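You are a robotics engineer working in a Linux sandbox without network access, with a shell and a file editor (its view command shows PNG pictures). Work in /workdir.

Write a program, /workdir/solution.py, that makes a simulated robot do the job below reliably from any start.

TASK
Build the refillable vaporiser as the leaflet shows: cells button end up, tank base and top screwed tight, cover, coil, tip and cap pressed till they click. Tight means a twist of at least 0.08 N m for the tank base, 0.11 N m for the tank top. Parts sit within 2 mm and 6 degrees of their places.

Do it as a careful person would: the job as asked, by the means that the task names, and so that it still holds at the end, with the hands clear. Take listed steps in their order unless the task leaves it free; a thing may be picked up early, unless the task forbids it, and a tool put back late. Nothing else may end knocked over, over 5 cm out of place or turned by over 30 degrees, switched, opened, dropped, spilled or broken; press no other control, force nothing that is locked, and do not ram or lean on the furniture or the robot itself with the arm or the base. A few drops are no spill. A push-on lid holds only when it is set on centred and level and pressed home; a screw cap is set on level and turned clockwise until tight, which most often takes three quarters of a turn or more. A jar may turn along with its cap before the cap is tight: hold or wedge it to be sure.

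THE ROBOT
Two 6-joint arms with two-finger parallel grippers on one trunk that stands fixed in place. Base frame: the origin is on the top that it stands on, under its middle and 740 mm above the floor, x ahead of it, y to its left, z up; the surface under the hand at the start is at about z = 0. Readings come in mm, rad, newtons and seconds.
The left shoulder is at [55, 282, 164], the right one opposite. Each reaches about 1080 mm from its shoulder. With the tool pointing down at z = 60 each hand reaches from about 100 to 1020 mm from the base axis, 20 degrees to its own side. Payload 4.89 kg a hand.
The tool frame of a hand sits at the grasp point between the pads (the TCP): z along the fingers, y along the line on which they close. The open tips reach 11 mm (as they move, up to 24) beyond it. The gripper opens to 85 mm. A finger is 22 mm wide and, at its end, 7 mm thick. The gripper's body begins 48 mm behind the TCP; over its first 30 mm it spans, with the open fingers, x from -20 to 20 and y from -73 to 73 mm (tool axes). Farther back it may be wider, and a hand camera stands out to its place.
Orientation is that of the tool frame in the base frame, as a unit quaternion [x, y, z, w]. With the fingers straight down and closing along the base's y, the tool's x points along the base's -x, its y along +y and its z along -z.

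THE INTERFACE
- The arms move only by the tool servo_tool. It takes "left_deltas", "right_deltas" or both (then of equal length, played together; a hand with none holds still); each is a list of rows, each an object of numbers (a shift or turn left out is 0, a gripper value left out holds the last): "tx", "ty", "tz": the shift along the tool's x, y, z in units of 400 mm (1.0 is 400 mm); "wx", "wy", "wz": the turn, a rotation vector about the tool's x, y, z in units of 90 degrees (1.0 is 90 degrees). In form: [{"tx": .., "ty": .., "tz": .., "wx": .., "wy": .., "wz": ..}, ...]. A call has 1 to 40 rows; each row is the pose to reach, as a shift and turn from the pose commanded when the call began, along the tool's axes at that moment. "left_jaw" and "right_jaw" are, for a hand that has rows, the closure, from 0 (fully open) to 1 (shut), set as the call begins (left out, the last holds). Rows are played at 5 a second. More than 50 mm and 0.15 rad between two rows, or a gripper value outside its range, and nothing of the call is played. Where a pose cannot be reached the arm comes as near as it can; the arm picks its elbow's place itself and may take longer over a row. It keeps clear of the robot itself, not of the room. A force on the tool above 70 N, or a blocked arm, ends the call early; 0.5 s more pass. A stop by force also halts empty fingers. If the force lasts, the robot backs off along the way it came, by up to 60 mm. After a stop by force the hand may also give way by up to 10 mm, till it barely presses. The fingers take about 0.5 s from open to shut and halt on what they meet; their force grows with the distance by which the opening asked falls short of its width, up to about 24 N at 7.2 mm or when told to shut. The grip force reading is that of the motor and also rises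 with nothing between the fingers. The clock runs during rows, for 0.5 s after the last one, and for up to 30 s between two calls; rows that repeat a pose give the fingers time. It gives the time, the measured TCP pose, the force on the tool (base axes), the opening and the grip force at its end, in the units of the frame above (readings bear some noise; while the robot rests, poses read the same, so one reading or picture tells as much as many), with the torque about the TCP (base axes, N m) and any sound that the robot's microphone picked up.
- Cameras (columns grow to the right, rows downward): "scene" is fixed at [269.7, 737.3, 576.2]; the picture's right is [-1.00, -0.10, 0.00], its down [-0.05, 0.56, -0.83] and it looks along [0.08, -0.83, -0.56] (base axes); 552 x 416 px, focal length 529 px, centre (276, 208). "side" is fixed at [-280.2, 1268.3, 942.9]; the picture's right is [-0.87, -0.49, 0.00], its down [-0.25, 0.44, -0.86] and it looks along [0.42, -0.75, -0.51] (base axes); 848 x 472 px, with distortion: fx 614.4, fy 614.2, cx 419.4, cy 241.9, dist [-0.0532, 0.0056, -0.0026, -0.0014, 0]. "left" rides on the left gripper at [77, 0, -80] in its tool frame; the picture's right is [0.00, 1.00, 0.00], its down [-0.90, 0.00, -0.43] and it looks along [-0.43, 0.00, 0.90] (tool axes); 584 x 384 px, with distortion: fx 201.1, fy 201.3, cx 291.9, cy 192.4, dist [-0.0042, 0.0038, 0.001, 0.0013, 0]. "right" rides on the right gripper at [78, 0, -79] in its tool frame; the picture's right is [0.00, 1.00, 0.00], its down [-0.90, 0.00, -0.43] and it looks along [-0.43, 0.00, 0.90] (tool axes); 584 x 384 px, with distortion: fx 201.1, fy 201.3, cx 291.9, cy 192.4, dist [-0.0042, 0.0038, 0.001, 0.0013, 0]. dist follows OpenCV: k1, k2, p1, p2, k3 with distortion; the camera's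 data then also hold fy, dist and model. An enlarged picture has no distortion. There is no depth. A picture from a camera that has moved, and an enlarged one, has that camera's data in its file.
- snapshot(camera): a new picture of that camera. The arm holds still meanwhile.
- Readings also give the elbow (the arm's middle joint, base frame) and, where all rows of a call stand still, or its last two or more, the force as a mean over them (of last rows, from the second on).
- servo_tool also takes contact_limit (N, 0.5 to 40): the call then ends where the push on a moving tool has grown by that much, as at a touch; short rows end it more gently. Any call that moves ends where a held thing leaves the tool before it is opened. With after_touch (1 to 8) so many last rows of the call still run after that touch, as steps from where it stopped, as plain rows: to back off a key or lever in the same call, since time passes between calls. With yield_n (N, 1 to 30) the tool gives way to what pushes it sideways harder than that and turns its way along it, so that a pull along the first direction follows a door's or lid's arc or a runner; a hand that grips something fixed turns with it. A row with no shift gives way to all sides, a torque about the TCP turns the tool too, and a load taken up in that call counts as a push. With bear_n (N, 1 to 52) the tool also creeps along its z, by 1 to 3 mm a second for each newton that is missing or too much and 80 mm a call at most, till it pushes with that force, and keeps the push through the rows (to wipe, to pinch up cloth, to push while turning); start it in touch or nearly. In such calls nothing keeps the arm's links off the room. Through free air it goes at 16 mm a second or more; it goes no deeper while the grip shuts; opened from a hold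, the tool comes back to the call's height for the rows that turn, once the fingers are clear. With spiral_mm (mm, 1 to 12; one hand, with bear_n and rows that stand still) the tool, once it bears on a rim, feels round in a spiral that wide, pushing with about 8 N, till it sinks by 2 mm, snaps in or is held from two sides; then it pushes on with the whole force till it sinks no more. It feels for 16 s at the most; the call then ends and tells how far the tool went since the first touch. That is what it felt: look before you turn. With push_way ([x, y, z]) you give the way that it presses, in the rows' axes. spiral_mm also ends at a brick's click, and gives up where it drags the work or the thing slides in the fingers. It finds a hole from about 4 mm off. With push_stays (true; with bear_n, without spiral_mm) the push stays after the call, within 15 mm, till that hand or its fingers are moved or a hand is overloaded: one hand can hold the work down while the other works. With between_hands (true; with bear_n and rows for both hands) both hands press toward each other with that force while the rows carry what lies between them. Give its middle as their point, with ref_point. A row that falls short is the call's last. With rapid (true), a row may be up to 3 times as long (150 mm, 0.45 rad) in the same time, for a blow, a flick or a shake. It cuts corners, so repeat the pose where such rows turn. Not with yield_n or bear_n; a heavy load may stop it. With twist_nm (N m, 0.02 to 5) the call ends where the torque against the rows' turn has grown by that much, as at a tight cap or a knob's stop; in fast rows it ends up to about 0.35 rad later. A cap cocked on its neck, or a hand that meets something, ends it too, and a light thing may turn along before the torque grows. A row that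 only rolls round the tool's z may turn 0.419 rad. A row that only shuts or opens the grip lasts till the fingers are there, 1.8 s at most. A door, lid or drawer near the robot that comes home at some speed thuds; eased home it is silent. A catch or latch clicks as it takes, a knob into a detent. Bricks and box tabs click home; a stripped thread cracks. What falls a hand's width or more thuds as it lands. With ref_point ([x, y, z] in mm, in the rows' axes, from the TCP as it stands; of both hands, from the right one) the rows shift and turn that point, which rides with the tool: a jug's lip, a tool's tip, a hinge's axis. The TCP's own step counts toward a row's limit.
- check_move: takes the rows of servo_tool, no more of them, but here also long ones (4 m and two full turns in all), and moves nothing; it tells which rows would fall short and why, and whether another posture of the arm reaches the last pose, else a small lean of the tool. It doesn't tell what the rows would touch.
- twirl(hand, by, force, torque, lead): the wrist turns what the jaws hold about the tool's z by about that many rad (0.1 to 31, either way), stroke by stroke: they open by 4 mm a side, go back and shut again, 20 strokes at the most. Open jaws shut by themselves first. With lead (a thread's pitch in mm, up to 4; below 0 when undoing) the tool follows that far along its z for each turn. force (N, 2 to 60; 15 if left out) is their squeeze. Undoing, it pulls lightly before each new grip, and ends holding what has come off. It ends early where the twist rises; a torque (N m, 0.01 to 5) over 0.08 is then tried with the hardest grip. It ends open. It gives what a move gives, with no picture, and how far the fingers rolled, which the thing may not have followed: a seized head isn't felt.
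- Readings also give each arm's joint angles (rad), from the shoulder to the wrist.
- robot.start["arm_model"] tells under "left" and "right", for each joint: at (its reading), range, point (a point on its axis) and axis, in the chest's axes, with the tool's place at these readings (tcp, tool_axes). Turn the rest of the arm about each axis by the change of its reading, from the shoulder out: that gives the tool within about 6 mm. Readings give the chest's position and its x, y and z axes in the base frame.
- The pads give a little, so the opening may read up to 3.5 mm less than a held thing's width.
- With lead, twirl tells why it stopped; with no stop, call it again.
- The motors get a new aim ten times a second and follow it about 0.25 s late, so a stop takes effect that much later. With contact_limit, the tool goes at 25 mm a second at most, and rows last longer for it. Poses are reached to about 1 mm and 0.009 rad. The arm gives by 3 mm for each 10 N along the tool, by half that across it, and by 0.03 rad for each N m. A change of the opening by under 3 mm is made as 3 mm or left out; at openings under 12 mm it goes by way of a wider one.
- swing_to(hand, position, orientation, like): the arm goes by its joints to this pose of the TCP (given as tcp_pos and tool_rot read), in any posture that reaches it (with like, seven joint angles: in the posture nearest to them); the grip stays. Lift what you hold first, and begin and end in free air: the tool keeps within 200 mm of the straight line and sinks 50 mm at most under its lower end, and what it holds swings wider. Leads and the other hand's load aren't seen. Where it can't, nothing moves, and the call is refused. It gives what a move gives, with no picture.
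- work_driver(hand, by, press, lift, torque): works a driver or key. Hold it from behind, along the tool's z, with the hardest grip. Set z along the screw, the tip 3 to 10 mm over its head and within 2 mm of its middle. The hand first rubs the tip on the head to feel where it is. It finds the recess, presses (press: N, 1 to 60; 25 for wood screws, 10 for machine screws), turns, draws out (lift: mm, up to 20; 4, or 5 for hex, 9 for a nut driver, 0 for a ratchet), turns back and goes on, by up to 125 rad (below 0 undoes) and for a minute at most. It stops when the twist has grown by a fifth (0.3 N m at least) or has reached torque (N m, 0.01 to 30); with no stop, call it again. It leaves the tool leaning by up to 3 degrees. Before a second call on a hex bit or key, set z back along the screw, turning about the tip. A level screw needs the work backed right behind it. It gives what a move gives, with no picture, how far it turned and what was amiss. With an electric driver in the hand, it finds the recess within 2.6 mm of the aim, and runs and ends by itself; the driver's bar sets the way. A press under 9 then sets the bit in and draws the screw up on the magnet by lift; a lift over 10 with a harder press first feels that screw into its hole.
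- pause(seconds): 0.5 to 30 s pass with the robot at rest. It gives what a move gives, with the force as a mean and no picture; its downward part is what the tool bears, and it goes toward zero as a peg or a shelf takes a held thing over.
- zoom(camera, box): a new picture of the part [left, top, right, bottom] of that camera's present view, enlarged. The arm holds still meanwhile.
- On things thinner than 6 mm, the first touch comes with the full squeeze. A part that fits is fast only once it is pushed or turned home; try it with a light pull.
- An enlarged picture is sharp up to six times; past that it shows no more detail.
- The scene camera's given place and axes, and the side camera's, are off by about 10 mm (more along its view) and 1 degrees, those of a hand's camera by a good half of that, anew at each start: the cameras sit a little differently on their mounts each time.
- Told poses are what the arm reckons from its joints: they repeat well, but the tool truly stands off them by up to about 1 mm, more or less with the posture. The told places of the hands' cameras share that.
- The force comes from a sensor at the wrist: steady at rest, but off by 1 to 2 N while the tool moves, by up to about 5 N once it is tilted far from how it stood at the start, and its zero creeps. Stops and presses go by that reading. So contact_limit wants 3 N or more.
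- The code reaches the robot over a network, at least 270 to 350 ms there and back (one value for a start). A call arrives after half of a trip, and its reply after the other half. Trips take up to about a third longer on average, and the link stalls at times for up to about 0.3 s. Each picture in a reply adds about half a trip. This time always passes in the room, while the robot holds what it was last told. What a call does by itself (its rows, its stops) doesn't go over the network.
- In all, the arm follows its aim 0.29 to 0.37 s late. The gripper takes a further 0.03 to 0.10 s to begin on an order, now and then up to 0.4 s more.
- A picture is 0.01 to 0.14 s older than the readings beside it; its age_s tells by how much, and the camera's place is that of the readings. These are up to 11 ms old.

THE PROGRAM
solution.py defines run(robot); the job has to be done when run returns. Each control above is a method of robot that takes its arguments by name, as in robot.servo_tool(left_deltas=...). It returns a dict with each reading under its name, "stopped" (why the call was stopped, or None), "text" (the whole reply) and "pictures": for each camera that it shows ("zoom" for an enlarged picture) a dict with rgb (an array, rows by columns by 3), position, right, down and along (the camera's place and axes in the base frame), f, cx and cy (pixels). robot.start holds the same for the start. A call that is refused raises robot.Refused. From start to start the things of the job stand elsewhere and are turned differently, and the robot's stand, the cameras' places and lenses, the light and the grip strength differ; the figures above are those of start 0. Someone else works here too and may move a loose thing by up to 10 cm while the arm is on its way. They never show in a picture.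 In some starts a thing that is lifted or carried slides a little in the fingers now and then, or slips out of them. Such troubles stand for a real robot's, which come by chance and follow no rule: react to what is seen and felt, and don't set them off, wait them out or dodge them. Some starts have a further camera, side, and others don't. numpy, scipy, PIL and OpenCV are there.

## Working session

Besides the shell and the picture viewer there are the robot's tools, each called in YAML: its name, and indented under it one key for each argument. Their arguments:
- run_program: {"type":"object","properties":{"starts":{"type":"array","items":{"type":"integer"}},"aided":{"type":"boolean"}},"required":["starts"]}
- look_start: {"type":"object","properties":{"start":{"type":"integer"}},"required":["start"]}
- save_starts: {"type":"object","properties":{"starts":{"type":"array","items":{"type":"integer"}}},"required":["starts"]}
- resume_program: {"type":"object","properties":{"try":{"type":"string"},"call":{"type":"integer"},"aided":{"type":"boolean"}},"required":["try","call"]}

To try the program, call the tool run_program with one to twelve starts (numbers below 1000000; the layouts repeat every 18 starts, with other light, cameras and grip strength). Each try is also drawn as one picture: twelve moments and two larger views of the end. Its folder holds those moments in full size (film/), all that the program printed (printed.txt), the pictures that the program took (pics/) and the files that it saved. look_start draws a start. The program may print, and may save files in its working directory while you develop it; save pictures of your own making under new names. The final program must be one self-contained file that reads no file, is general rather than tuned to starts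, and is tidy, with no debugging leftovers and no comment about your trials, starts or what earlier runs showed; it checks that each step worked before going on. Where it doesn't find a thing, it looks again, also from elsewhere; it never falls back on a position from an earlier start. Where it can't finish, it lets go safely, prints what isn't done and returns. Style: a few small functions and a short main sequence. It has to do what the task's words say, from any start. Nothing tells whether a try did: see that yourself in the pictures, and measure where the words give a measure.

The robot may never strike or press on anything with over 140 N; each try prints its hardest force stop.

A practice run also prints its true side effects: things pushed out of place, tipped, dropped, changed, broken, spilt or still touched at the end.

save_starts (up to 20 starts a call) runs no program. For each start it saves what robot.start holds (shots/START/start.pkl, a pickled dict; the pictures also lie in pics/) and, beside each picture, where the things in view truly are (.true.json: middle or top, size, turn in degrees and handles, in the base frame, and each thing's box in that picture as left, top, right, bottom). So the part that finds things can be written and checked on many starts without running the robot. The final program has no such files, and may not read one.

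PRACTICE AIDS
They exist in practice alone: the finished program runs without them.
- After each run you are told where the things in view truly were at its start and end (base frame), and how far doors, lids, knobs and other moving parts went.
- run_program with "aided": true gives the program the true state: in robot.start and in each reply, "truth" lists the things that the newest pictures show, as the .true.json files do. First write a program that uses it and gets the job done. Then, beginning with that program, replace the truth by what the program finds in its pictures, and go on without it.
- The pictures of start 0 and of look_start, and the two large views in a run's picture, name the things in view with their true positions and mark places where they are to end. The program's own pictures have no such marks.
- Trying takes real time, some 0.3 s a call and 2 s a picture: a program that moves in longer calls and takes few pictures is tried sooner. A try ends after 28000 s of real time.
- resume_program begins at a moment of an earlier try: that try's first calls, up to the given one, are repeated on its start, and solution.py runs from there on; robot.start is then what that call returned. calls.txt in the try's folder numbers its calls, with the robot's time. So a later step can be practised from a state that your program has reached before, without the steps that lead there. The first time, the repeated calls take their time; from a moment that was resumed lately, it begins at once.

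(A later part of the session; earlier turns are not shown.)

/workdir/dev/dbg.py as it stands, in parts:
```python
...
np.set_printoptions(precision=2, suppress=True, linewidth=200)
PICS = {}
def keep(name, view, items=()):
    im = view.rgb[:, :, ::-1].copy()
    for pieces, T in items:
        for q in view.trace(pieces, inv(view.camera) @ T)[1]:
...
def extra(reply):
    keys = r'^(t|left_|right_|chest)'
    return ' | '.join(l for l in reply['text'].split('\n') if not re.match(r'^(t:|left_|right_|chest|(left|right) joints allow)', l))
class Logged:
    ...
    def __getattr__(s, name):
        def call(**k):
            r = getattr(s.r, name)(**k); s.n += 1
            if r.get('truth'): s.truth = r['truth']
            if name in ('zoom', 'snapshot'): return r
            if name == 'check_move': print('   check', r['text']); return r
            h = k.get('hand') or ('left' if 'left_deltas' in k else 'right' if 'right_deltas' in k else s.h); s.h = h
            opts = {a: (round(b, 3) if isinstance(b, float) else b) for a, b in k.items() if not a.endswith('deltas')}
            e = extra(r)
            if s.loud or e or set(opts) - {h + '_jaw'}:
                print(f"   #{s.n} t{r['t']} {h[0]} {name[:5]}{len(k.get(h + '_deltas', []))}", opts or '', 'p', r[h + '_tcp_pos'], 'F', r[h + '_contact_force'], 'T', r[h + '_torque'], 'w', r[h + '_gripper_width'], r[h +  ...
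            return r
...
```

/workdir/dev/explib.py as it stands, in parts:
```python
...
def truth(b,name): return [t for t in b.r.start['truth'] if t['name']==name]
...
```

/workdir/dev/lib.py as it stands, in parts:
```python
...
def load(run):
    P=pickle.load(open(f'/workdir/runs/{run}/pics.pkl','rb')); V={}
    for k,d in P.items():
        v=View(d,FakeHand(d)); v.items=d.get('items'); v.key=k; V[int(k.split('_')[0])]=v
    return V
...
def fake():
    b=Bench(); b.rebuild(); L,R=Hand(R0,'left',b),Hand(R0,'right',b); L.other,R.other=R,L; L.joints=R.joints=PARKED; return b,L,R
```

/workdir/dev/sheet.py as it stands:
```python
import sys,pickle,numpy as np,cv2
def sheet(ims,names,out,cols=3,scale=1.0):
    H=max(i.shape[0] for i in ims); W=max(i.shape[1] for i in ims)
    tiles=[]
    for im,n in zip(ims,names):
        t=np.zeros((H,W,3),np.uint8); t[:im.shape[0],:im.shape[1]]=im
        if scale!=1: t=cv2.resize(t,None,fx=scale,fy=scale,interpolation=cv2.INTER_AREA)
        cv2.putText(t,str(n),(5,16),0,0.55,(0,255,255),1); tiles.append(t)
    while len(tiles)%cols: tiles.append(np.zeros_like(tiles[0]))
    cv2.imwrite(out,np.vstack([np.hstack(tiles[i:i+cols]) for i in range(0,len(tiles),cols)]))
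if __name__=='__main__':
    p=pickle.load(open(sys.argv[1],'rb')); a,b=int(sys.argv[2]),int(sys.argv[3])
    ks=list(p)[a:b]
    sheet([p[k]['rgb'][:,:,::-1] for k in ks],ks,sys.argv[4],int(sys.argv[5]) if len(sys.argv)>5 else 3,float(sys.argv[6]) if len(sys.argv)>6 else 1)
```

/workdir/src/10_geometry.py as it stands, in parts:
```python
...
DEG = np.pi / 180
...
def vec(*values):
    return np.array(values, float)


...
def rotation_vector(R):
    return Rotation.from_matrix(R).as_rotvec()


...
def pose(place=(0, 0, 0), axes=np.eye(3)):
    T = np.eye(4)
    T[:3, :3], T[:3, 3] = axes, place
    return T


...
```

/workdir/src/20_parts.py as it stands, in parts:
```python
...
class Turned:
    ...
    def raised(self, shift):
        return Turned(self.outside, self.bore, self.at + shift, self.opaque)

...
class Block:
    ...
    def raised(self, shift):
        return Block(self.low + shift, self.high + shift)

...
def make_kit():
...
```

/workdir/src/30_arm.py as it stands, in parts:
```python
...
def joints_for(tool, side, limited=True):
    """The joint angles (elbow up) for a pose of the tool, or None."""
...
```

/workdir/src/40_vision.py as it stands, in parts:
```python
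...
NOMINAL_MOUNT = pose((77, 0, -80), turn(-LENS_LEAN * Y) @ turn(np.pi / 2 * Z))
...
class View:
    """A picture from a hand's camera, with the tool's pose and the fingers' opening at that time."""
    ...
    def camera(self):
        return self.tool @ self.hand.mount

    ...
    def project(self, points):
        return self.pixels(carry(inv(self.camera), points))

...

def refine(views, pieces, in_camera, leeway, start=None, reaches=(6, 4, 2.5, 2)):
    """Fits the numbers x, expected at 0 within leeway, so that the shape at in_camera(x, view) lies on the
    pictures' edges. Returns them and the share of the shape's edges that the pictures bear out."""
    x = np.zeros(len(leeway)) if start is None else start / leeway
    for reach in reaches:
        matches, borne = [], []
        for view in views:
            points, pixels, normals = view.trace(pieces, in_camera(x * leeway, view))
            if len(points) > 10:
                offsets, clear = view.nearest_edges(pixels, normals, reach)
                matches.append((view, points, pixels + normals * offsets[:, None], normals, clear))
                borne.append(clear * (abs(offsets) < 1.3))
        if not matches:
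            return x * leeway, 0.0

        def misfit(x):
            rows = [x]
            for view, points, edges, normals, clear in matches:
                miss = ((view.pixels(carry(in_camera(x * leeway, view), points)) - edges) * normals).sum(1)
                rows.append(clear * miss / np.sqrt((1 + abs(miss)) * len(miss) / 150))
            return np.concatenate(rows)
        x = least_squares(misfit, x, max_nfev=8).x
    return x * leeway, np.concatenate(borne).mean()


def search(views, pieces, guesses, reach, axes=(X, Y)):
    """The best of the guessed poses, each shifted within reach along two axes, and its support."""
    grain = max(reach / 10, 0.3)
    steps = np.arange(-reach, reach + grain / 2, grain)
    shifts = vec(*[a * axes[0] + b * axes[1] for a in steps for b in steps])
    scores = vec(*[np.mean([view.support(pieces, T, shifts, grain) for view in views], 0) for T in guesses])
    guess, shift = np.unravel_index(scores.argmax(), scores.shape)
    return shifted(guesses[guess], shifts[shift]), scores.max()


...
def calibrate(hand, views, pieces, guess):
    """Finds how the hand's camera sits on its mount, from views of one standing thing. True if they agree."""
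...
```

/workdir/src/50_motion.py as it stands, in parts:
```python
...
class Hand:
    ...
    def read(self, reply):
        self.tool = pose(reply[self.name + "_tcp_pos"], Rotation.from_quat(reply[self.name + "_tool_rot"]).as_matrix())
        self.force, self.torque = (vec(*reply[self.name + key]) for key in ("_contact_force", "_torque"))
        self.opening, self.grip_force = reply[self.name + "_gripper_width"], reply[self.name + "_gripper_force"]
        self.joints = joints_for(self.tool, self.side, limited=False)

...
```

run_program:
  starts: [27,28,29,30,31,32,33,34,35]
  aided: true

```text
start 27: the program ran to its end; ended at 78 s after 61 calls; force stops 0; side effects: none; picture: runs/020_start27/film.png
truly, at the start (base frame, mm): vaporiser body middle [25.0, -204.0, 38.0], turned 71.0 degrees; battery cell middle [286.0, 327.0, 9.0], turned 179.0 degrees; battery cell middle [238.0, 39.0, 33.0], turned -85.0 degrees; air ring middle [234.0, -79.0, 17.0], turned -90.0 degrees; seal ring middle [234.0, -131.0, 16.0], turned -90.0 degrees; tank tube middle [122.0, 98.0, 13.0], turned 102.0 degrees; cell cover middle [10.0, 197.0, 8.0], turned -30.0 degrees; tank base middle [119.0, -231.0, 15.0], turned -50.0 degrees; heating coil middle [222.0, -221.0, 6.0], turned 61.0 degrees; tank top middle [298.0, 57.0, 12.0], turned -154.0 degrees; drip tip middle [188.0, -114.0, 8.0], turned -32.0 degrees; dust cap middle [137.0, -164.0, 7.0], turned 20.0 degrees; leaflet middle [517.0, 8.0, 133.0], turned -93.0 degrees
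truly, at the end (base frame, mm): vaporiser body middle [25.0, -204.0, 38.0], turned 71.0 degrees; battery cell middle [286.0, 327.0, 9.0], turned 179.0 degrees; battery cell middle [238.0, 39.0, 33.0], turned -85.0 degrees; air ring middle [234.0, -79.0, 17.0], turned -90.0 degrees; seal ring middle [234.0, -131.0, 16.0], turned -90.0 degrees; tank tube middle [122.0, 98.0, 13.0], turned 102.0 degrees; cell cover middle [10.0, 197.0, 8.0], turned -30.0 degrees; tank base middle [119.0, -231.0, 15.0], turned -50.0 degrees; heating coil middle [222.0, -221.0, 6.0], turned 61.0 degrees; tank top middle [298.0, 57.0, 12.0], turned -154.0 degrees; drip tip middle [188.0, -114.0, 8.0], turned -32.0 degrees; dust cap middle [137.0, -164.0, 7.0], turned 20.0 degrees; leaflet middle [517.0, 8.0, 133.0], turned -93.0 degrees

start 28: the program ran to its end; ended at 80 s after 61 calls; force stops 0; side effects: none; picture: runs/020_start28/film.png
truly, at the start (base frame, mm): vaporiser body middle [338.0, 322.0, 38.0], turned 129.0 degrees; battery cell middle [258.0, 316.0, 33.0], turned -73.0 degrees; battery cell middle [180.0, -54.0, 33.0], turned -34.0 degrees; air ring middle [234.0, -79.0, 17.0], turned -90.0 degrees; seal ring middle [234.0, -131.0, 16.0], turned -90.0 degrees; tank tube middle [220.0, -234.0, 13.0], turned 144.0 degrees; cell cover middle [266.0, 126.0, 8.0], turned -10.0 degrees; tank base middle [178.0, -113.0, 15.0], turned 6.0 degrees; tank top middle [203.0, 66.0, 12.0], turned -27.0 degrees; drip tip middle [198.0, 137.0, 8.0], turned -26.0 degrees; dust cap middle [156.0, 13.0, 7.0], turned 139.0 degrees; dosing plunger middle [284.0, 450.0, 63.0], turned -90.0 degrees; leaflet middle [513.0, 90.0, 133.0], turned -84.0 degrees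; dosing plunger middle [284.0, 406.0, 63.0], turned -90.0 degrees; dosing plunger middle [284.0, 494.0, 63.0], turned -90.0 degrees; leaflet middle [508.0, 665.0, 133.0], turned -90.0 degrees
truly, at the end (base frame, mm): vaporiser body middle [338.0, 322.0, 38.0], turned 129.0 degrees; battery cell middle [258.0, 316.0, 33.0], turned -73.0 degrees; battery cell middle [180.0, -54.0, 33.0], turned -34.0 degrees; air ring middle [234.0, -79.0, 17.0], turned -90.0 degrees; seal ring middle [234.0, -131.0, 16.0], turned -90.0 degrees; tank tube middle [220.0, -234.0, 13.0], turned 144.0 degrees; cell cover middle [266.0, 126.0, 8.0], turned -10.0 degrees; tank base middle [178.0, -113.0, 15.0], turned 6.0 degrees; heating coil middle [129.0, 104.0, 6.0], turned 47.0 degrees; tank top middle [203.0, 66.0, 12.0], turned -27.0 degrees; drip tip middle [198.0, 137.0, 8.0], turned -26.0 degrees; dust cap middle [156.0, 13.0, 7.0], turned 139.0 degrees; leaflet middle [513.0, 90.0, 133.0], turned -84.0 degrees
   #1 t1.2 l servo2  p [396.8, 444.2, 360.3] F [-0.1, 0.2, -0.2] T [-0.04, -0.03, -0.01] w 85.3 0.1 head pan, tilt: [0.129, 1.134]
   #2 t2.6 r servo2  p [388.5, 7.5, 360.0] F [-0.5, 0.2, -0.5] T [-0.02, -0.08, -0.02] w 85.3 0.0 head pan, tilt: [0.129, 1.134]
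   #3 t6.2 l servo12  p [251.5, 286.0, 632.8] F [0.2, -0.1, -0.1] T [0.0, 0.03, -0.02] w 85.3 0.1 head pan, tilt: [0.129, 1.134]
   #4 t10.4 r servo16  p [252.1, -285.8, 633.7] F [-0.2, 0.6, -0.1] T [-0.07, -0.02, -0.02] w 85.3 0.0 head pan, tilt: [0.129, 1.134]
   #5 t14.4 l servo14  p [399.8, 259.9, 249.5] F [0.0, -0.1, 0.2] T [0.01, 0.0, 0.0] w 85.3 0.0 head pan, tilt: [0.129, 1.134]
   #10 t19.0 l servo7  p [260.7, 149.8, 250.2] F [0.0, -0.1, -0.5] T [0.06, 0.0, 0.01] w 85.3 0.0 head pan, tilt: [0.129, 1.134]
   #15 t25.0 l servo14  p [200.2, -9.7, 249.7] F [-0.5, 0.5, -0.2] T [-0.09, -0.09, 0.02] w 85.3 0.1 head pan, tilt: [0.129, 1.134]
   #20 t30.1 l servo10  p [350.2, -210.1, 250.0] F [-0.5, 0.4, -0.3] T [-0.1, -0.08, 0.0] w 85.3 0.1 head pan, tilt: [0.129, 1.134]
   #25 t39.8 l servo32  p [399.9, -220.3, 250.9] F [-0.1, 0.0, -0.3] T [-0.01, 0.0, -0.01] w 85.3 0.0 head pan, tilt: [0.129, 1.134]
   #30 t44.1 l servo6  p [310.0, -69.8, 250.1] F [0.0, -0.6, -0.4] T [0.1, 0.02, 0.02] w 85.3 0.1 head pan, tilt: [0.129, 1.134]
   #35 t48.6 l servo7  p [296.9, -131.5, 128.0] F [-0.4, 0.4, -0.3] T [-0.08, -0.06, 0.02] w 85.3 0.1 head pan, tilt: [0.129, 1.134]
   #38 t51.4 l servo4  p [264.2, -131.0, 120.2] F [0.0, -0.3, -0.7] T [0.05, 0.0, -0.01] w 85.3 0.1 head pan, tilt: [0.129, 1.134]
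   #41 t55.2 l servo8  p [157.0, -130.6, 149.0] F [0.2, -0.2, -0.7] T [0.03, 0.04, -0.01] w 85.3 0.1 head pan, tilt: [0.129, 1.134]
   #44 t60.7 l servo17  p [222.9, -69.0, 127.6] F [-0.3, -0.4, -0.3] T [0.03, -0.07, -0.01] w 85.3 0.0 head pan, tilt: [0.129, 1.134]
   #47 t63.7 l servo5  p [218.7, -104.4, 120.1] F [-0.2, 0.2, -0.5] T [-0.04, -0.02, -0.01] w 85.3 0.1 head pan, tilt: [0.129, 1.134]
   #50 t66.7 l servo5  p [272.5, -197.5, 148.6] F [-0.5, -0.1, -0.6] T [-0.01, -0.08, -0.02] w 85.3 0.0 head pan, tilt: [0.129, 1.134]
   #53 t72.2 l servo17  p [272.6, -64.2, 148.8] F [-0.1, -0.4, -0.4] T [0.06, -0.04, 0.0] w 85.3 0.1 head pan, tilt: [0.129, 1.134]
   #56 t75.8 l servo8  p [219.1, -157.4, 119.9] F [-0.1, -0.2, 0.0] T [0.03, -0.02, -0.02] w 85.3 0.1 head pan, tilt: [0.129, 1.134]
   #59 t78.8 l servo5  p [223.0, -193.2, 128.0] F [0.0, 0.1, -0.3] T [0.03, 0.02, 0.02] w 85.3 0.0 head pan, tilt: [0.129, 1.134]

start 29: the program ran to its end; ended at 76 s after 58 calls; force stops 0; side effects: none; picture: runs/020_start29/film.png
truly, at the start (base frame, mm): vaporiser body middle [183.0, 63.0, 38.0], turned -155.0 degrees; battery cell middle [475.0, 158.0, 33.0], turned -156.0 degrees; battery cell middle [459.0, 108.0, 33.0], turned -117.0 degrees; air ring middle [334.0, -179.0, 17.0], turned -90.0 degrees; seal ring middle [334.0, -231.0, 16.0], turned -90.0 degrees; tank tube middle [445.0, -7.0, 13.0], turned 102.0 degrees; cell cover middle [190.0, -90.0, 8.0], turned -138.0 degrees; tank base middle [402.0, -94.0, 15.0], turned 103.0 degrees; heating coil middle [447.0, -71.0, 6.0], turned -135.0 degrees; tank top middle [259.0, -333.0, 12.0], turned -19.0 degrees; drip tip middle [486.0, -146.0, 8.0], turned -17.0 degrees; dust cap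 middle [277.0, -215.0, 7.0], turned 57.0 degrees; leaflet middle [617.0, 16.0, 133.0], turned -90.0 degrees; dosing plunger middle [384.0, 306.0, 63.0], turned -90.0 degrees
truly, at the end (base frame, mm): vaporiser body middle [183.0, 63.0, 38.0], turned -155.0 degrees; battery cell middle [475.0, 158.0, 33.0], turned -156.0 degrees; battery cell middle [459.0, 108.0, 33.0], turned -117.0 degrees; air ring middle [334.0, -179.0, 17.0], turned -90.0 degrees; seal ring middle [334.0, -231.0, 16.0], turned -90.0 degrees; tank tube middle [445.0, -7.0, 13.0], turned 102.0 degrees; cell cover middle [190.0, -90.0, 8.0], turned -138.0 degrees; tank base middle [402.0, -94.0, 15.0], turned 103.0 degrees; heating coil middle [447.0, -71.0, 6.0], turned -135.0 degrees; tank top middle [259.0, -333.0, 12.0], turned -19.0 degrees; drip tip middle [486.0, -146.0, 8.0], turned -17.0 degrees; dust cap middle [277.0, -215.0, 7.0], turned 57.0 degrees; leaflet middle [617.0, 16.0, 133.0], turned -90.0 degrees

start 30: the program ran to its end; ended at 85 s after 61 calls; force stops 0; side effects: none; picture: runs/020_start30/film.png
truly, at the start (base frame, mm): vaporiser body middle [277.0, 17.0, 38.0], turned 28.0 degrees; battery cell middle [230.0, 151.0, 33.0], turned -22.0 degrees; battery cell middle [165.0, -83.0, 33.0], turned 99.0 degrees; air ring middle [234.0, -179.0, 17.0], turned -90.0 degrees; seal ring middle [234.0, -231.0, 16.0], turned -90.0 degrees; tank tube middle [100.0, -102.0, 13.0], turned -90.0 degrees; cell cover middle [102.0, 106.0, 8.0], turned 52.0 degrees; tank base middle [291.0, -87.0, 15.0], turned 62.0 degrees; heating coil middle [158.0, -291.0, 6.0], turned -56.0 degrees; tank top middle [83.0, -189.0, 12.0], turned -52.0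 degrees; drip tip middle [139.0, -181.0, 8.0], turned -85.0 degrees; dust cap middle [-28.0, -207.0, 7.0], turned -95.0 degrees; leaflet middle [505.0, 14.0, 133.0], turned -97.0 degrees; dosing plunger middle [284.0, 306.0, 63.0], turned -90.0 degrees; dosing plunger middle [284.0, 350.0, 63.0], turned -90.0 degrees
truly, at the end (base frame, mm): vaporiser body middle [277.0, 17.0, 38.0], turned 28.0 degrees; battery cell middle [230.0, 151.0, 33.0], turned -22.0 degrees; battery cell middle [165.0, -83.0, 33.0], turned 99.0 degrees; air ring middle [234.0, -179.0, 17.0], turned -90.0 degrees; seal ring middle [234.0, -231.0, 16.0], turned -90.0 degrees; tank tube middle [100.0, -102.0, 13.0], turned -90.0 degrees; cell cover middle [102.0, 106.0, 8.0], turned 52.0 degrees; tank base middle [291.0, -87.0, 15.0], turned 62.0 degrees; heating coil middle [158.0, -291.0, 6.0], turned -56.0 degrees; tank top middle [83.0, -189.0, 12.0], turned -52.0 degrees; drip tip middle [139.0, -181.0, 8.0], turned -85.0 degrees; dust cap middle [-28.0, -207.0, 7.0], turned -95.0 degrees; leaflet middle [505.0, 14.0, 133.0], turned -97.0 degrees

start 31: the program ran to its end; ended at 78 s after 61 calls; force stops 0; side effects: none; picture: runs/020_start31/film.png
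truly, at the start (base frame, mm): vaporiser body middle [146.0, 162.0, 38.0], turned -122.0 degrees; battery cell middle [324.0, 183.0, 33.0], turned -22.0 degrees; battery cell middle [230.0, 37.0, 33.0], turned 166.0 degrees; air ring middle [234.0, -129.0, 17.0], turned -90.0 degrees; seal ring middle [234.0, -181.0, 16.0], turned -90.0 degrees; tank tube middle [67.0, -92.0, 13.0], turned -34.0 degrees; cell cover middle [341.0, 278.0, 8.0], turned -141.0 degrees; tank base middle [144.0, -321.0, 15.0], turned -63.0 degrees; heating coil middle [206.0, -48.0, 6.0], turned -129.0 degrees; tank top middle [284.0, -45.0, 12.0], turned -86.0 degrees; drip tip middle [173.0, 44.0, 8.0], turned 41.0 degrees; dust cap middle [131.0, 57.0, 7.0], turned -89.0 degrees; leaflet middle [508.0, 615.0, 133.0], turned -90.0 degrees; leaflet middle [505.0, 41.0, 133.0], turned -90.0 degrees; dosing plunger middle [284.0, 444.0, 63.0], turned -90.0 degrees; dosing plunger middle [284.0, 400.0, 63.0], turned -90.0 degrees
truly, at the end (base frame, mm): vaporiser body middle [146.0, 162.0, 38.0], turned -122.0 degrees; battery cell middle [324.0, 183.0, 33.0], turned -22.0 degrees; battery cell middle [230.0, 37.0, 33.0], turned 166.0 degrees; air ring middle [234.0, -129.0, 17.0], turned -90.0 degrees; seal ring middle [234.0, -181.0, 16.0], turned -90.0 degrees; tank tube middle [67.0, -92.0, 13.0], turned -34.0 degrees; cell cover middle [341.0, 278.0, 8.0], turned -141.0 degrees; tank base middle [144.0, -321.0, 15.0], turned -63.0 degrees; heating coil middle [206.0, -48.0, 6.0], turned -129.0 degrees; tank top middle [284.0, -45.0, 12.0], turned -86.0 degrees; drip tip middle [173.0, 44.0, 8.0], turned 41.0 degrees; dust cap middle [131.0, 57.0, 7.0], turned -89.0 degrees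; leaflet middle [505.0, 41.0, 133.0], turned -90.0 degrees

start 32: the program ran to its end; ended at 81 s after 61 calls; force stops 0; side effects: none; picture: runs/020_start32/film.png
truly, at the start (base frame, mm): vaporiser body middle [148.0, -269.0, 38.0], turned 39.0 degrees; battery cell middle [202.0, 141.0, 33.0], turned 145.0 degrees; battery cell middle [266.0, 61.0, 33.0], turned -29.0 degrees; air ring middle [234.0, -129.0, 17.0], turned -90.0 degrees; seal ring middle [234.0, -181.0, 16.0], turned -90.0 degrees; tank tube middle [146.0, 187.0, 13.0], turned -13.0 degrees; cell cover middle [51.0, 97.0, 8.0], turned -81.0 degrees; tank base middle [242.0, -46.0, 15.0], turned -92.0 degrees; heating coil middle [193.0, 115.0, 6.0], turned 2.0 degrees; tank top middle [282.0, 12.0, 12.0], turned 160.0 degrees; drip tip middle [124.0, -56.0, 8.0], turned -22.0 degrees; dust cap middle [362.0, 42.0, 7.0], turned 85.0 degrees; leaflet middle [528.0, -2.0, 133.0], turned -89.0 degrees
truly, at the end (base frame, mm): vaporiser body middle [148.0, -269.0, 38.0], turned 39.0 degrees; battery cell middle [202.0, 141.0, 33.0], turned 145.0 degrees; battery cell middle [266.0, 61.0, 33.0], turned -29.0 degrees; air ring middle [234.0, -129.0, 17.0], turned -90.0 degrees; seal ring middle [234.0, -181.0, 16.0], turned -90.0 degrees; tank tube middle [146.0, 187.0, 13.0], turned -13.0 degrees; cell cover middle [51.0, 97.0, 8.0], turned -81.0 degrees; tank base middle [242.0, -46.0, 15.0], turned -92.0 degrees; heating coil middle [193.0, 115.0, 6.0], turned 2.0 degrees; tank top middle [282.0, 12.0, 12.0], turned 160.0 degrees; drip tip middle [124.0, -56.0, 8.0], turned -22.0 degrees; dust cap middle [362.0, 42.0, 7.0], turned 85.0 degrees; leaflet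 middle [528.0, -2.0, 133.0], turned -89.0 degrees

start 33: the program ran to its end; ended at 80 s after 61 calls; force stops 0; side effects: none; picture: runs/020_start33/film.png
truly, at the start (base frame, mm): vaporiser body middle [219.0, -21.0, 38.0], turned -122.0 degrees; battery cell middle [206.0, 216.0, 33.0], turned -77.0 degrees; battery cell middle [194.0, -168.0, 33.0], turned -82.0 degrees; air ring middle [284.0, -179.0, 17.0], turned -90.0 degrees; seal ring middle [284.0, -231.0, 16.0], turned -90.0 degrees; tank tube middle [408.0, -24.0, 13.0], turned 26.0 degrees; cell cover middle [123.0, 88.0, 8.0], turned 2.0 degrees; tank base middle [225.0, -273.0, 15.0], turned -87.0 degrees; heating coil middle [349.0, -344.0, 6.0], turned 128.0 degrees; tank top middle [291.0, -91.0, 12.0], turned 75.0 degrees; drip tip middle [392.0, -113.0, 8.0], turned 84.0 degrees; dust cap middle [354.0, -18.0, 7.0], turned 106.0 degrees; leaflet middle [573.0, -31.0, 133.0], turned -94.0 degrees; dosing plunger middle [334.0, 306.0, 63.0], turned -90.0 degrees; dosing plunger middle [334.0, 350.0, 63.0], turned -90.0 degrees; dosing plunger middle [334.0, 394.0, 63.0], turned -90.0 degrees
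truly, at the end (base frame, mm): vaporiser body middle [219.0, -21.0, 38.0], turned -122.0 degrees; battery cell middle [206.0, 216.0, 33.0], turned -77.0 degrees; battery cell middle [194.0, -168.0, 33.0], turned -82.0 degrees; air ring middle [284.0, -179.0, 17.0], turned -90.0 degrees; seal ring middle [284.0, -231.0, 16.0], turned -90.0 degrees; tank tube middle [408.0, -24.0, 13.0], turned 26.0 degrees; cell cover middle [123.0, 88.0, 8.0], turned 2.0 degrees; tank base middle [225.0, -273.0, 15.0], turned -87.0 degrees; heating coil middle [349.0, -344.0, 6.0], turned 128.0 degrees; tank top middle [291.0, -91.0, 12.0], turned 75.0 degrees; drip tip middle [392.0, -113.0, 8.0], turned 84.0 degrees; dust cap middle [354.0, -18.0, 7.0], turned 106.0 degrees; leaflet middle [573.0, -31.0, 133.0], turned -94.0 degrees

start 34: the program ran to its end; ended at 85 s after 61 calls; force stops 0; side effects: none; picture: runs/020_start34/film.png
truly, at the start (base frame, mm): vaporiser body middle [268.0, 42.0, 38.0], turned -45.0 degrees; battery cell middle [318.0, 223.0, 33.0], turned 138.0 degrees; battery cell middle [107.0, 53.0, 33.0], turned 53.0 degrees; air ring middle [234.0, -179.0, 17.0], turned -90.0 degrees; seal ring middle [234.0, -231.0, 16.0], turned -86.0 degrees; tank tube middle [26.0, -145.0, 13.0], turned 98.0 degrees; cell cover middle [73.0, -67.0, 8.0], turned 146.0 degrees; tank base middle [334.0, -62.0, 15.0], turned -54.0 degrees; heating coil middle [110.0, -4.0, 6.0], turned -76.0 degrees; tank top middle [202.0, -34.0, 12.0], turned -171.0 degrees; drip tip middle [277.0, -89.0, 8.0], turned 8.0 degrees; dust cap middle [430.0, -268.0, 7.0], turned -16.0 degrees; leaflet middle [487.0, 3.0, 133.0], turned -92.0 degrees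; dosing plunger middle [284.0, 306.0, 63.0], turned -90.0 degrees; dosing plunger middle [284.0, 350.0, 63.0], turned -90.0 degrees; dosing plunger middle [284.0, 394.0, 63.0], turned -90.0 degrees
truly, at the end (base frame, mm): vaporiser body middle [268.0, 42.0, 38.0], turned -45.0 degrees; battery cell middle [318.0, 223.0, 33.0], turned 138.0 degrees; battery cell middle [107.0, 53.0, 33.0], turned 53.0 degrees; air ring middle [234.0, -179.0, 17.0], turned -90.0 degrees; seal ring middle [234.0, -231.0, 16.0], turned -86.0 degrees; tank tube middle [26.0, -145.0, 13.0], turned 98.0 degrees; cell cover middle [73.0, -67.0, 8.0], turned 146.0 degrees; tank base middle [334.0, -62.0, 15.0], turned -54.0 degrees; heating coil middle [110.0, -4.0, 6.0], turned -76.0 degrees; tank top middle [202.0, -34.0, 12.0], turned -171.0 degrees; drip tip middle [277.0, -89.0, 8.0], turned 8.0 degrees; dust cap middle [430.0, -268.0, 7.0], turned -16.0 degrees; leaflet middle [487.0, 3.0, 133.0], turned -92.0 degrees
.6, 142.4, 360.6] F [-0.2, 0.1, -0.2] T [-0.01, -0.02, -0.03] w 85.3 0.0 head pan, tilt: [-0.267, 1.061]
   #2 t3.6 r servo5  p [485.5, -369.5, 360.2] F [0.1, 0.7, 0.4] T [-0.11, 0.01, 0.01] w 85.3 0.0 head pan, tilt: [-0.267, 1.061]
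   #3 t7.0 r servo12  p [251.4, -285.6, 633.6] F [0.7, 0.2, 0.4] T [-0.03, 0.1, 0.01] w 85.3 0.1 head pan, tilt: [-0.267, 1.061]
   #4 t10.9 l servo14  p [251.6, 286.4, 632.9] F [0.1, 0.1, -0.3] T [-0.02, -0.01, -0.01] w 85.3 0.1 head pan, tilt: [-0.267, 1.061]
   #5 t14.9 l servo14  p [400.1, 259.8, 249.6] F [0.2, 0.3, 0.3] T [-0.03, 0.02, -0.02] w 85.3 0.0 head pan, tilt: [-0.267, 1.061]
   #10 t19.6 l servo7  p [260.4, 150.4, 250.0] F [-0.3, 1.6, -1.4] T [-0.13, -0.03, -0.05] w 85.3 0.0 head pan, tilt: [-0.267, 1.061]
   #15 t25.8 l servo14  p [199.4, -9.8, 250.0] F [-0.9, -1.6, -1.0] T [0.24, -0.04, -0.09] w 85.3 0.1 head pan, tilt: [-0.267, 1.061]
   #20 t31.2 l servo10  p [349.5, -210.5, 250.0] F [-0.5, -2.3, 0.4] T [0.32, -0.08, -0.06] w 85.3 0.0 head pan, tilt: [-0.267, 1.061]
   #25 t41.4 l servo32  p [399.7, -220.1, 249.3] F [-0.3, 0.4, -0.4] T [-0.06, -0.04, -0.02] w 85.3 0.0 head pan, tilt: [-0.267, 1.061]
   #30 t46.0 l servo6  p [309.4, -70.0, 249.5] F [1.2, 1.4, 0.5] T [-0.17, 0.18, -0.07] w 85.3 0.1 head pan, tilt: [-0.267, 1.061]
   #35 t51.2 l servo9  p [293.1, -252.5, 127.5] F [-1.1, -0.8, -1.2] T [0.14, -0.09, -0.06] w 85.3 0.0 head pan, tilt: [-0.267, 1.061]
   #38 t54.4 l servo5  p [264.2, -231.3, 119.9] F [0.2, -0.1, -0.2] T [0.03, 0.03, -0.02] w 85.3 0.1 head pan, tilt: [-0.267, 1.061]
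   #41 t58.5 l servo10  p [265.6, -176.1, 127.9] F [-0.2, -2.6, 0.8] T [0.39, -0.06, -0.07] w 85.3 0.1 head pan, tilt: [-0.267, 1.061]
   #44 t62.0 l servo6  p [220.4, -306.7, 148.9] F [0.2, 0.5, -0.1] T [-0.05, 0.02, -0.01] w 85.3 0.1 head pan, tilt: [-0.267, 1.061]
   #47 t66.0 l servo9  p [228.8, -201.1, 120.4] F [0.0, 0.2, 0.4] T [-0.02, 0.0, -0.01] w 85.3 0.1 head pan, tilt: [-0.267, 1.061]
   #50 t70.6 l servo12  p [311.2, -231.4, 148.8] F [-0.4, 0.4, -0.3] T [-0.07, -0.04, -0.02] w 85.3 0.0 head pan, tilt: [-0.267, 1.061]
   #53 t75.8 l servo14  p [228.3, -261.2, 119.7] F [0.0, 0.6, -0.1] T [-0.05, 0.01, -0.01] w 85.3 0.0 head pan, tilt: [-0.267, 1.061]
   #56 t79.6 l servo8  p [223.3, -293.5, 128.4] F [-0.4, 2.0, -1.0] T [-0.21, -0.06, -0.04] w 85.3 0.0 head pan, tilt: [-0.267, 1.061]
   #59 t83.8 l servo10  p [220.6, -154.8, 148.9] F [0.1, 0.4, 0.0] T [-0.05, 0.01, 0.0] w 85.3 0.0 head pan, tilt: [-0.267, 1.061]

start 35: the program ran to its end; ended at 80 s after 58 calls; force stops 0; side effects: none; picture: runs/020_start35/film.png
truly, at the start (base frame, mm): vaporiser body middle [232.0, 103.0, 38.0], turned -104.0 degrees; battery cell middle [267.0, 285.0, 33.0], turned 126.0 degrees; battery cell middle [303.0, 141.0, 33.0], turned -132.0 degrees; air ring middle [284.0, -79.0, 17.0], turned -90.0 degrees; seal ring middle [284.0, -131.0, 16.0], turned -90.0 degrees; tank tube middle [367.0, 73.0, 13.0], turned 57.0 degrees; cell cover middle [95.0, -84.0, 8.0], turned -55.0 degrees; tank base middle [403.0, -4.0, 15.0], turned 18.0 degrees; heating coil middle [181.0, -11.0, 6.0], turned -119.0 degrees; tank top middle [197.0, -90.0, 12.0], turned -118.0 degrees; drip tip middle [91.0, 57.0, 8.0], turned 142.0 degrees; dust cap middle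 [338.0, 20.0, 7.0], turned 99.0 degrees; leaflet middle [559.0, -2.0, 133.0], turned -91.0 degrees; dosing plunger middle [334.0, 406.0, 63.0], turned -90.0 degrees; dosing plunger middle [334.0, 450.0, 63.0], turned -90.0 degrees; dosing plunger middle [334.0, 494.0, 63.0], turned -90.0 degrees
truly, at the end (base frame, mm): vaporiser body middle [232.0, 103.0, 38.0], turned -104.0 degrees; battery cell middle [267.0, 285.0, 33.0], turned 126.0 degrees; battery cell middle [303.0, 141.0, 33.0], turned -132.0 degrees; air ring middle [284.0, -79.0, 17.0], turned -90.0 degrees; seal ring middle [284.0, -131.0, 16.0], turned -90.0 degrees; tank tube middle [367.0, 73.0, 13.0], turned 57.0 degrees; cell cover middle [95.0, -84.0, 8.0], turned -55.0 degrees; tank base middle [403.0, -4.0, 15.0], turned 18.0 degrees; heating coil middle [181.0, -11.0, 6.0], turned -119.0 degrees; tank top middle [197.0, -90.0, 12.0], turned -118.0 degrees; drip tip middle [91.0, 57.0, 8.0], turned 142.0 degrees; dust cap middle [338.0, 20.0, 7.0], turned 99.0 degrees; leaflet middle [559.0, -2.0, 133.0], turned -91.0 degrees
```

```bash
cd /workdir
python3 - <<'E'
s=open('/workdir/dev/dbg.py').read()
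s=s.replace("chest|(left","chest|head pan|(left")
s=s.replace("PICS = {}\n","PICS = {}\nLOG = open('log.txt', 'w')\ndef log(*a): print(*a, file=LOG, flush=True)\n").replace('print(f"   #','log(f"   #').replace("print('   check'","log('   check'")
open('/workdir/dev/dbg.py','w').write(s)

s=open('/workdir/src/40_vision.py').read()
a=s.index('def refine('); b=s.index('def search(')
print(s[a:b].count('\n'))
E
cat >> dev/lib.py <<'E'
import json
RUNS=sorted(glob.glob('/workdir/runs/019_*')+glob.glob('/workdir/runs/020_*'))
def dataset(k):
    b,L,R=fake(); run=RUNS[k]; P=pickle.load(open(run+'/pics.pkl','rb')); out={}
    for key,d in P.items():
        L.tool=d['tool']; L.opening=d['opening']; L.joints=joints_for(L.tool,1,False)
        v=View(d,L); v.key=key; out.setdefault(key.split('_')[1].split()[0],[]).append(v)
    T={}
    for t in json.load(open(run+'/truth.json')):
        if not any(norm(vec(*t['centre'])-u['centre'])<4 for u in T.get(t['name'],[])): T.setdefault(t['name'],[]).append(t)
    return b,L,R,out,T
TRUTH_NAME = {'body': 'vaporiser body', 'first cell': 'battery cell', 'second cell': 'battery cell', 'cover': 'cell cover', 'coil': 'heating coil', 'tube': 'tank tube'}
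def truth_of(T,p): return T[TRUTH_NAME.get(p.name,p.name)][-1 if p.name=='second cell' else 0]
E
cat > dev/c1.py <<'E'
exec(open('/workdir/dev/lib.py').read())
import time
kit={p.name:p for p in make_kit()}
for k in range(int(sys.argv[1]),18,2):
    b,L,R,V,T=dataset(k); c=T['seal ring'][0]['centre']; g=pose((c[0],c[1],14)); s=kit['seal ring'].pieces; both=s+[kit['air ring'].pieces[0].raised(52*Y)]
    res=[]; t0=time.time()
    for views,pieces in ((V['cal3'],both),(V['cal6'],s)):
        L.mount=NOMINAL_MOUNT; place,apart=calibrate(L,views,pieces,g); M=inv(NOMINAL_MOUNT)@L.mount
        res.append(L.mount); print(k,len(views),M[:3,3],rotation_vector(M[:3,:3])/DEG,place[:3,3]-g[:3,3],round(max(apart),2),end=' | ')
    print(round(time.time()-t0)); np.save(f'/workdir/dev/mount{k}.npy',res)
E
python3 dev/c1.py 0 >/tmp/a & python3 dev/c1.py 1 > /tmp/b; wait; sort -n /tmp/a /tmp/b
```

```text
25
0 8 [-2.3  -4.81  2.3 ] [-0.01 -0.19  0.08] [ 0.13  0.28 -0.47] 0.2 | 0 8 [-2.61 -2.35  3.83] [ 0.72 -0.1   0.01] [ 0.09 -0.26 -0.03] 0.27 | 7
1 8 [ 2.9   0.2  -0.24] [-0.19 -0.    0.45] [ 0.11 -0.11  0.37] 0.39 | 1 8 [ 3.04 -0.02 -0.4 ] [-0.27 -0.03  0.45] [ 0.12 -0.13  1.01] 0.24 | 7
2 8 [ 3.78 -2.04 -0.86] [-0.51  0.5  -0.1 ] [-0.09  0.24  0.26] 0.5 | 2 8 [ 3.92 -1.29  0.63] [-0.19  0.46 -0.08] [-0.16  0.2  -0.15] 0.44 | 4
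3 8 [ 0.06 -0.12  1.82] [ 0.42  0.52 -0.45] [0.25 0.83 1.48] 0.7 | 3 8 [1.03 0.74 5.56] [ 1.05  0.27 -0.43] [ 0.15  0.73 -0.03] 0.5 | 4
4 8 [-3.64  2.08  3.11] [ 0.35  0.21 -0.01] [-0.29 -0.1   0.3 ] 0.44 | 4 8 [-3.    2.13  3.52] [ 0.39  0.04 -0.1 ] [-0.28 -0.15  0.49] 0.21 | 5
5 9 [ 5.   -1.04  3.26] [-0.65 -0.26 -0.33] [0.41 0.11 0.64] 0.5 | 5 9 [4.43 0.35 4.03] [-0.25 -0.1  -0.51] [ 0.19 -0.36  1.49] 0.42 | 5
6 9 [ 1.27  1.79 12.38] [ 0.5  -1.25 -0.28] [-0.24  0.43  0.71] 0.75 | 6 9 [-1.74 -4.62  9.55] [-1.74 -0.36 -0.19] [-0.33 -0.09  5.22] 0.36 | 5
7 9 [-0.21 -3.73  3.71] [ 0.26 -0.53  0.12] [ 0.15  0.53 -0.62] 0.58 | 7 9 [ -0.91 -14.29   1.86] [-2.68 -0.33  0.21] [0.29 0.09 2.44] 0.23 | 5
8 9 [ 5.26  3.45 -2.2 ] [ 0.46 -0.3  -0.2 ] [-0.07  0.28  0.2 ] 0.6 | 8 9 [ 3.94  3.83 -1.71] [ 0.61  0.05 -0.15] [0.02 0.22 0.44] 0.5 | 7
9 9 [-0.16  3.08  2.68] [ 0.27  0.11 -0.  ] [ 0.03  0.2  -0.  ] 0.23 | 9 9 [-1.33  2.72  2.83] [0.23 0.43 0.1 ] [0.07 0.17 0.14] 0.31 | 7
10 9 [4.75 7.39 8.85] [-0.43 -0.74 -0.29] [-0.44 -0.25  0.1 ] 0.29 | 10 9 [4.   7.92 9.83] [-0.18 -0.52 -0.24] [-0.41 -0.27  0.  ] 0.26 | 8
11 8 [-3.59  4.89 -1.79] [-0.01  0.24  1.26] [ 0.19 -0.23 -0.23] 0.66 | 11 8 [-1.64  5.05 -1.46] [ 0.04 -0.24  1.11] [ 0.21 -0.28  0.33] 0.22 | 7
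12 9 [ 6.49 -2.8  -0.09] [ 0.28 -0.32 -0.38] [ 0.12  0.33 -0.48] 0.5 | 12 9 [ 4.39 -0.42  0.41] [ 0.89  0.24 -0.35] [0.07 0.19 0.37] 0.17 | 9
13 9 [-5.65 -0.85 -9.04] [-0.46 -1.12 -0.11] [-0.53 -0.02  1.35] 0.51 | 13 9 [-6.99 -0.79 -8.5 ] [-0.37 -0.76 -0.04] [-0.27  0.01  1.49] 0.37 | 10
14 9 [ 1.9   2.04 -6.5 ] [ 0.82  0.43 -0.31] [-0.2 -0.1  0.1] 0.68 | 14 9 [ 2.47  0.23 -5.85] [ 0.36  0.29 -0.17] [-0.07 -0.05  0.65] 0.22 | 6
15 9 [ 2.32 -0.87 -0.22] [-0.28 -0.53  0.01] [-0.02  0.42  0.12] 0.41 | 15 9 [ 1.88 -0.56  0.16] [-0.18 -0.4   0.  ] [0.02 0.39 0.57] 0.23 | 6
16 9 [ 5.11 -5.1  -1.1 ] [0.49 0.06 0.9 ] [-0.54  0.17  1.1 ] 0.67 | 16 9 [ 2.7  -4.65 -0.17] [0.71 0.69 1.03] [ 0.05 -0.22  1.33] 0.51 | 6
17 8 [ 3.94 -5.06  7.86] [-0.28 -0.06 -0.14] [-0.63  0.38  3.14] 0.55 | 17 8 [ 1.54 -7.14 13.11] [-0.2   0.6   0.13] [-0.63  0.18 -0.36] 0.49 | 6
```

```bash
cd /workdir; cat > dev/crops.py <<'E'
exec(open('/workdir/dev/lib.py').read())
from sheet import sheet
rows=[]
kit=[p for p in make_kit() if p.name not in('body','second cell')]
for k in map(int,sys.argv[1:]):
    b,L,R,V,T=dataset(k); L.mount=np.load(f'/workdir/dev/mount{k}.npy')[0]
    cols=[]
    for p in kit:
        c=vec(*truth_of(T,p)['centre']); vs=sorted([v for v in V['survey'] if ((q:=v.project(c))>20).all() and (q<v.size-20).all()],key=lambda v:norm(v.camera[:3,3]-c))[:2]
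        col=[cv2.resize(cv2.getRectSubPix(v.rgb[:,:,::-1].copy(),(64,64),tuple(v.project(c))),None,fx=2,fy=2,interpolation=cv2.INTER_CUBIC) for v in vs]
        cols.append(np.vstack(col+[np.zeros((128,128,3),np.uint8)]*(2-len(col))))
    rows.append(np.hstack(cols))
cv2.imwrite('/workdir/pics/m.png',np.vstack(rows))
E
PYTHONPATH=dev python3 dev/crops.py 3 6 9 11 16
```

```text
Traceback (most recent call last):
  File "/workdir/dev/crops.py", line 1, in <module>
    exec(open('/workdir/dev/lib.py').read())
    ~~~~^^^^^^^^^^^^^^^^^^^^^^^^^^^^^^^^^^^^
  File "<string>", line 2, in <module>
  File "<string>", line 5, in <module>
ModuleNotFoundError: No module named 'cv2'
```

View /workdir/pics/m.png

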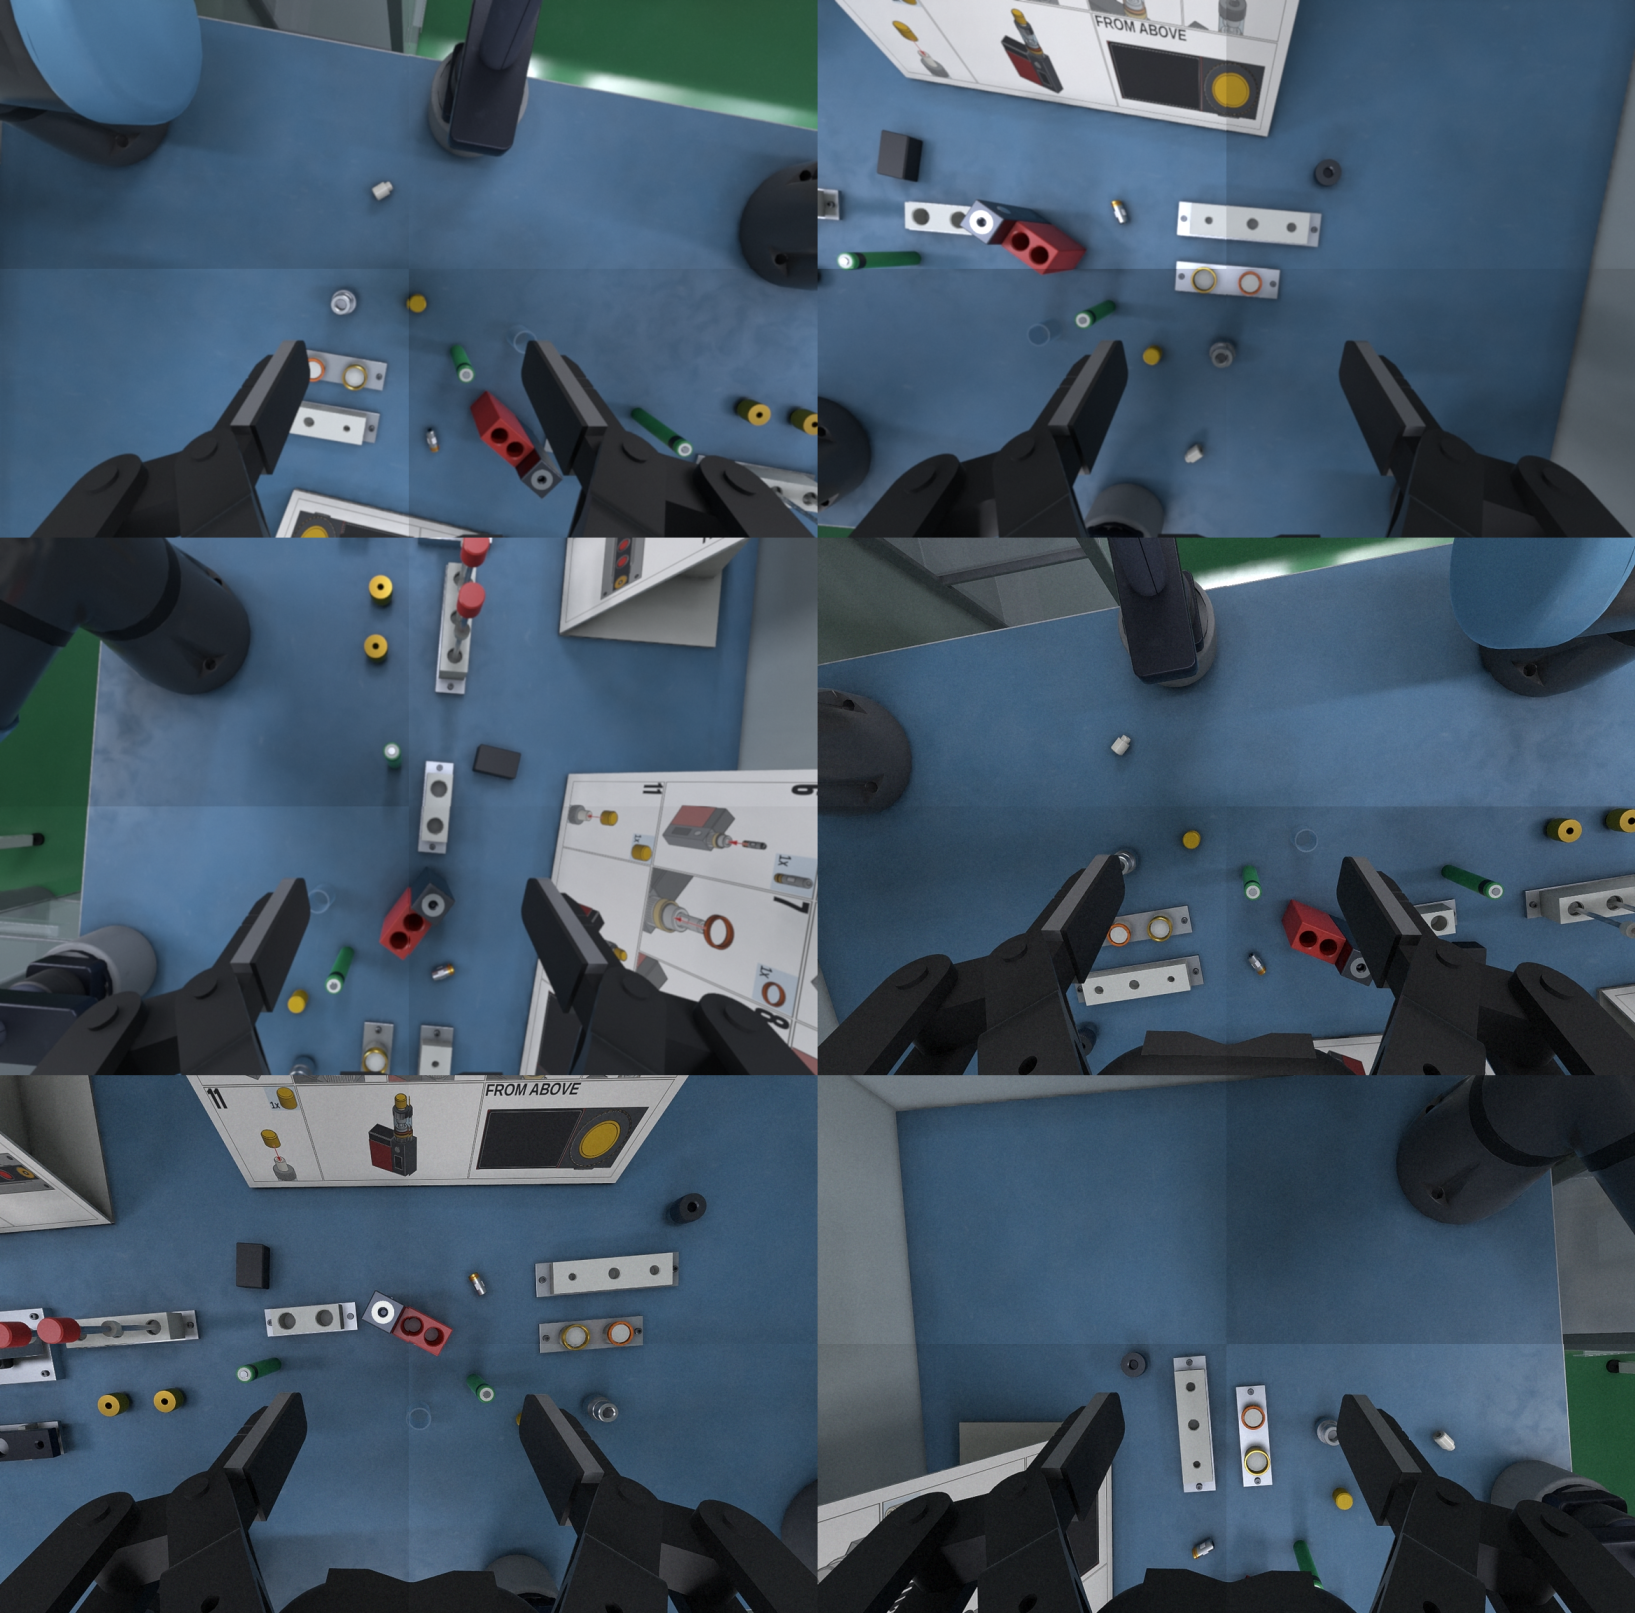

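```bash
cd /workdir; python3 dev/crops.py 3 6 9 11 16 && echo ok
```

```text
ok
```

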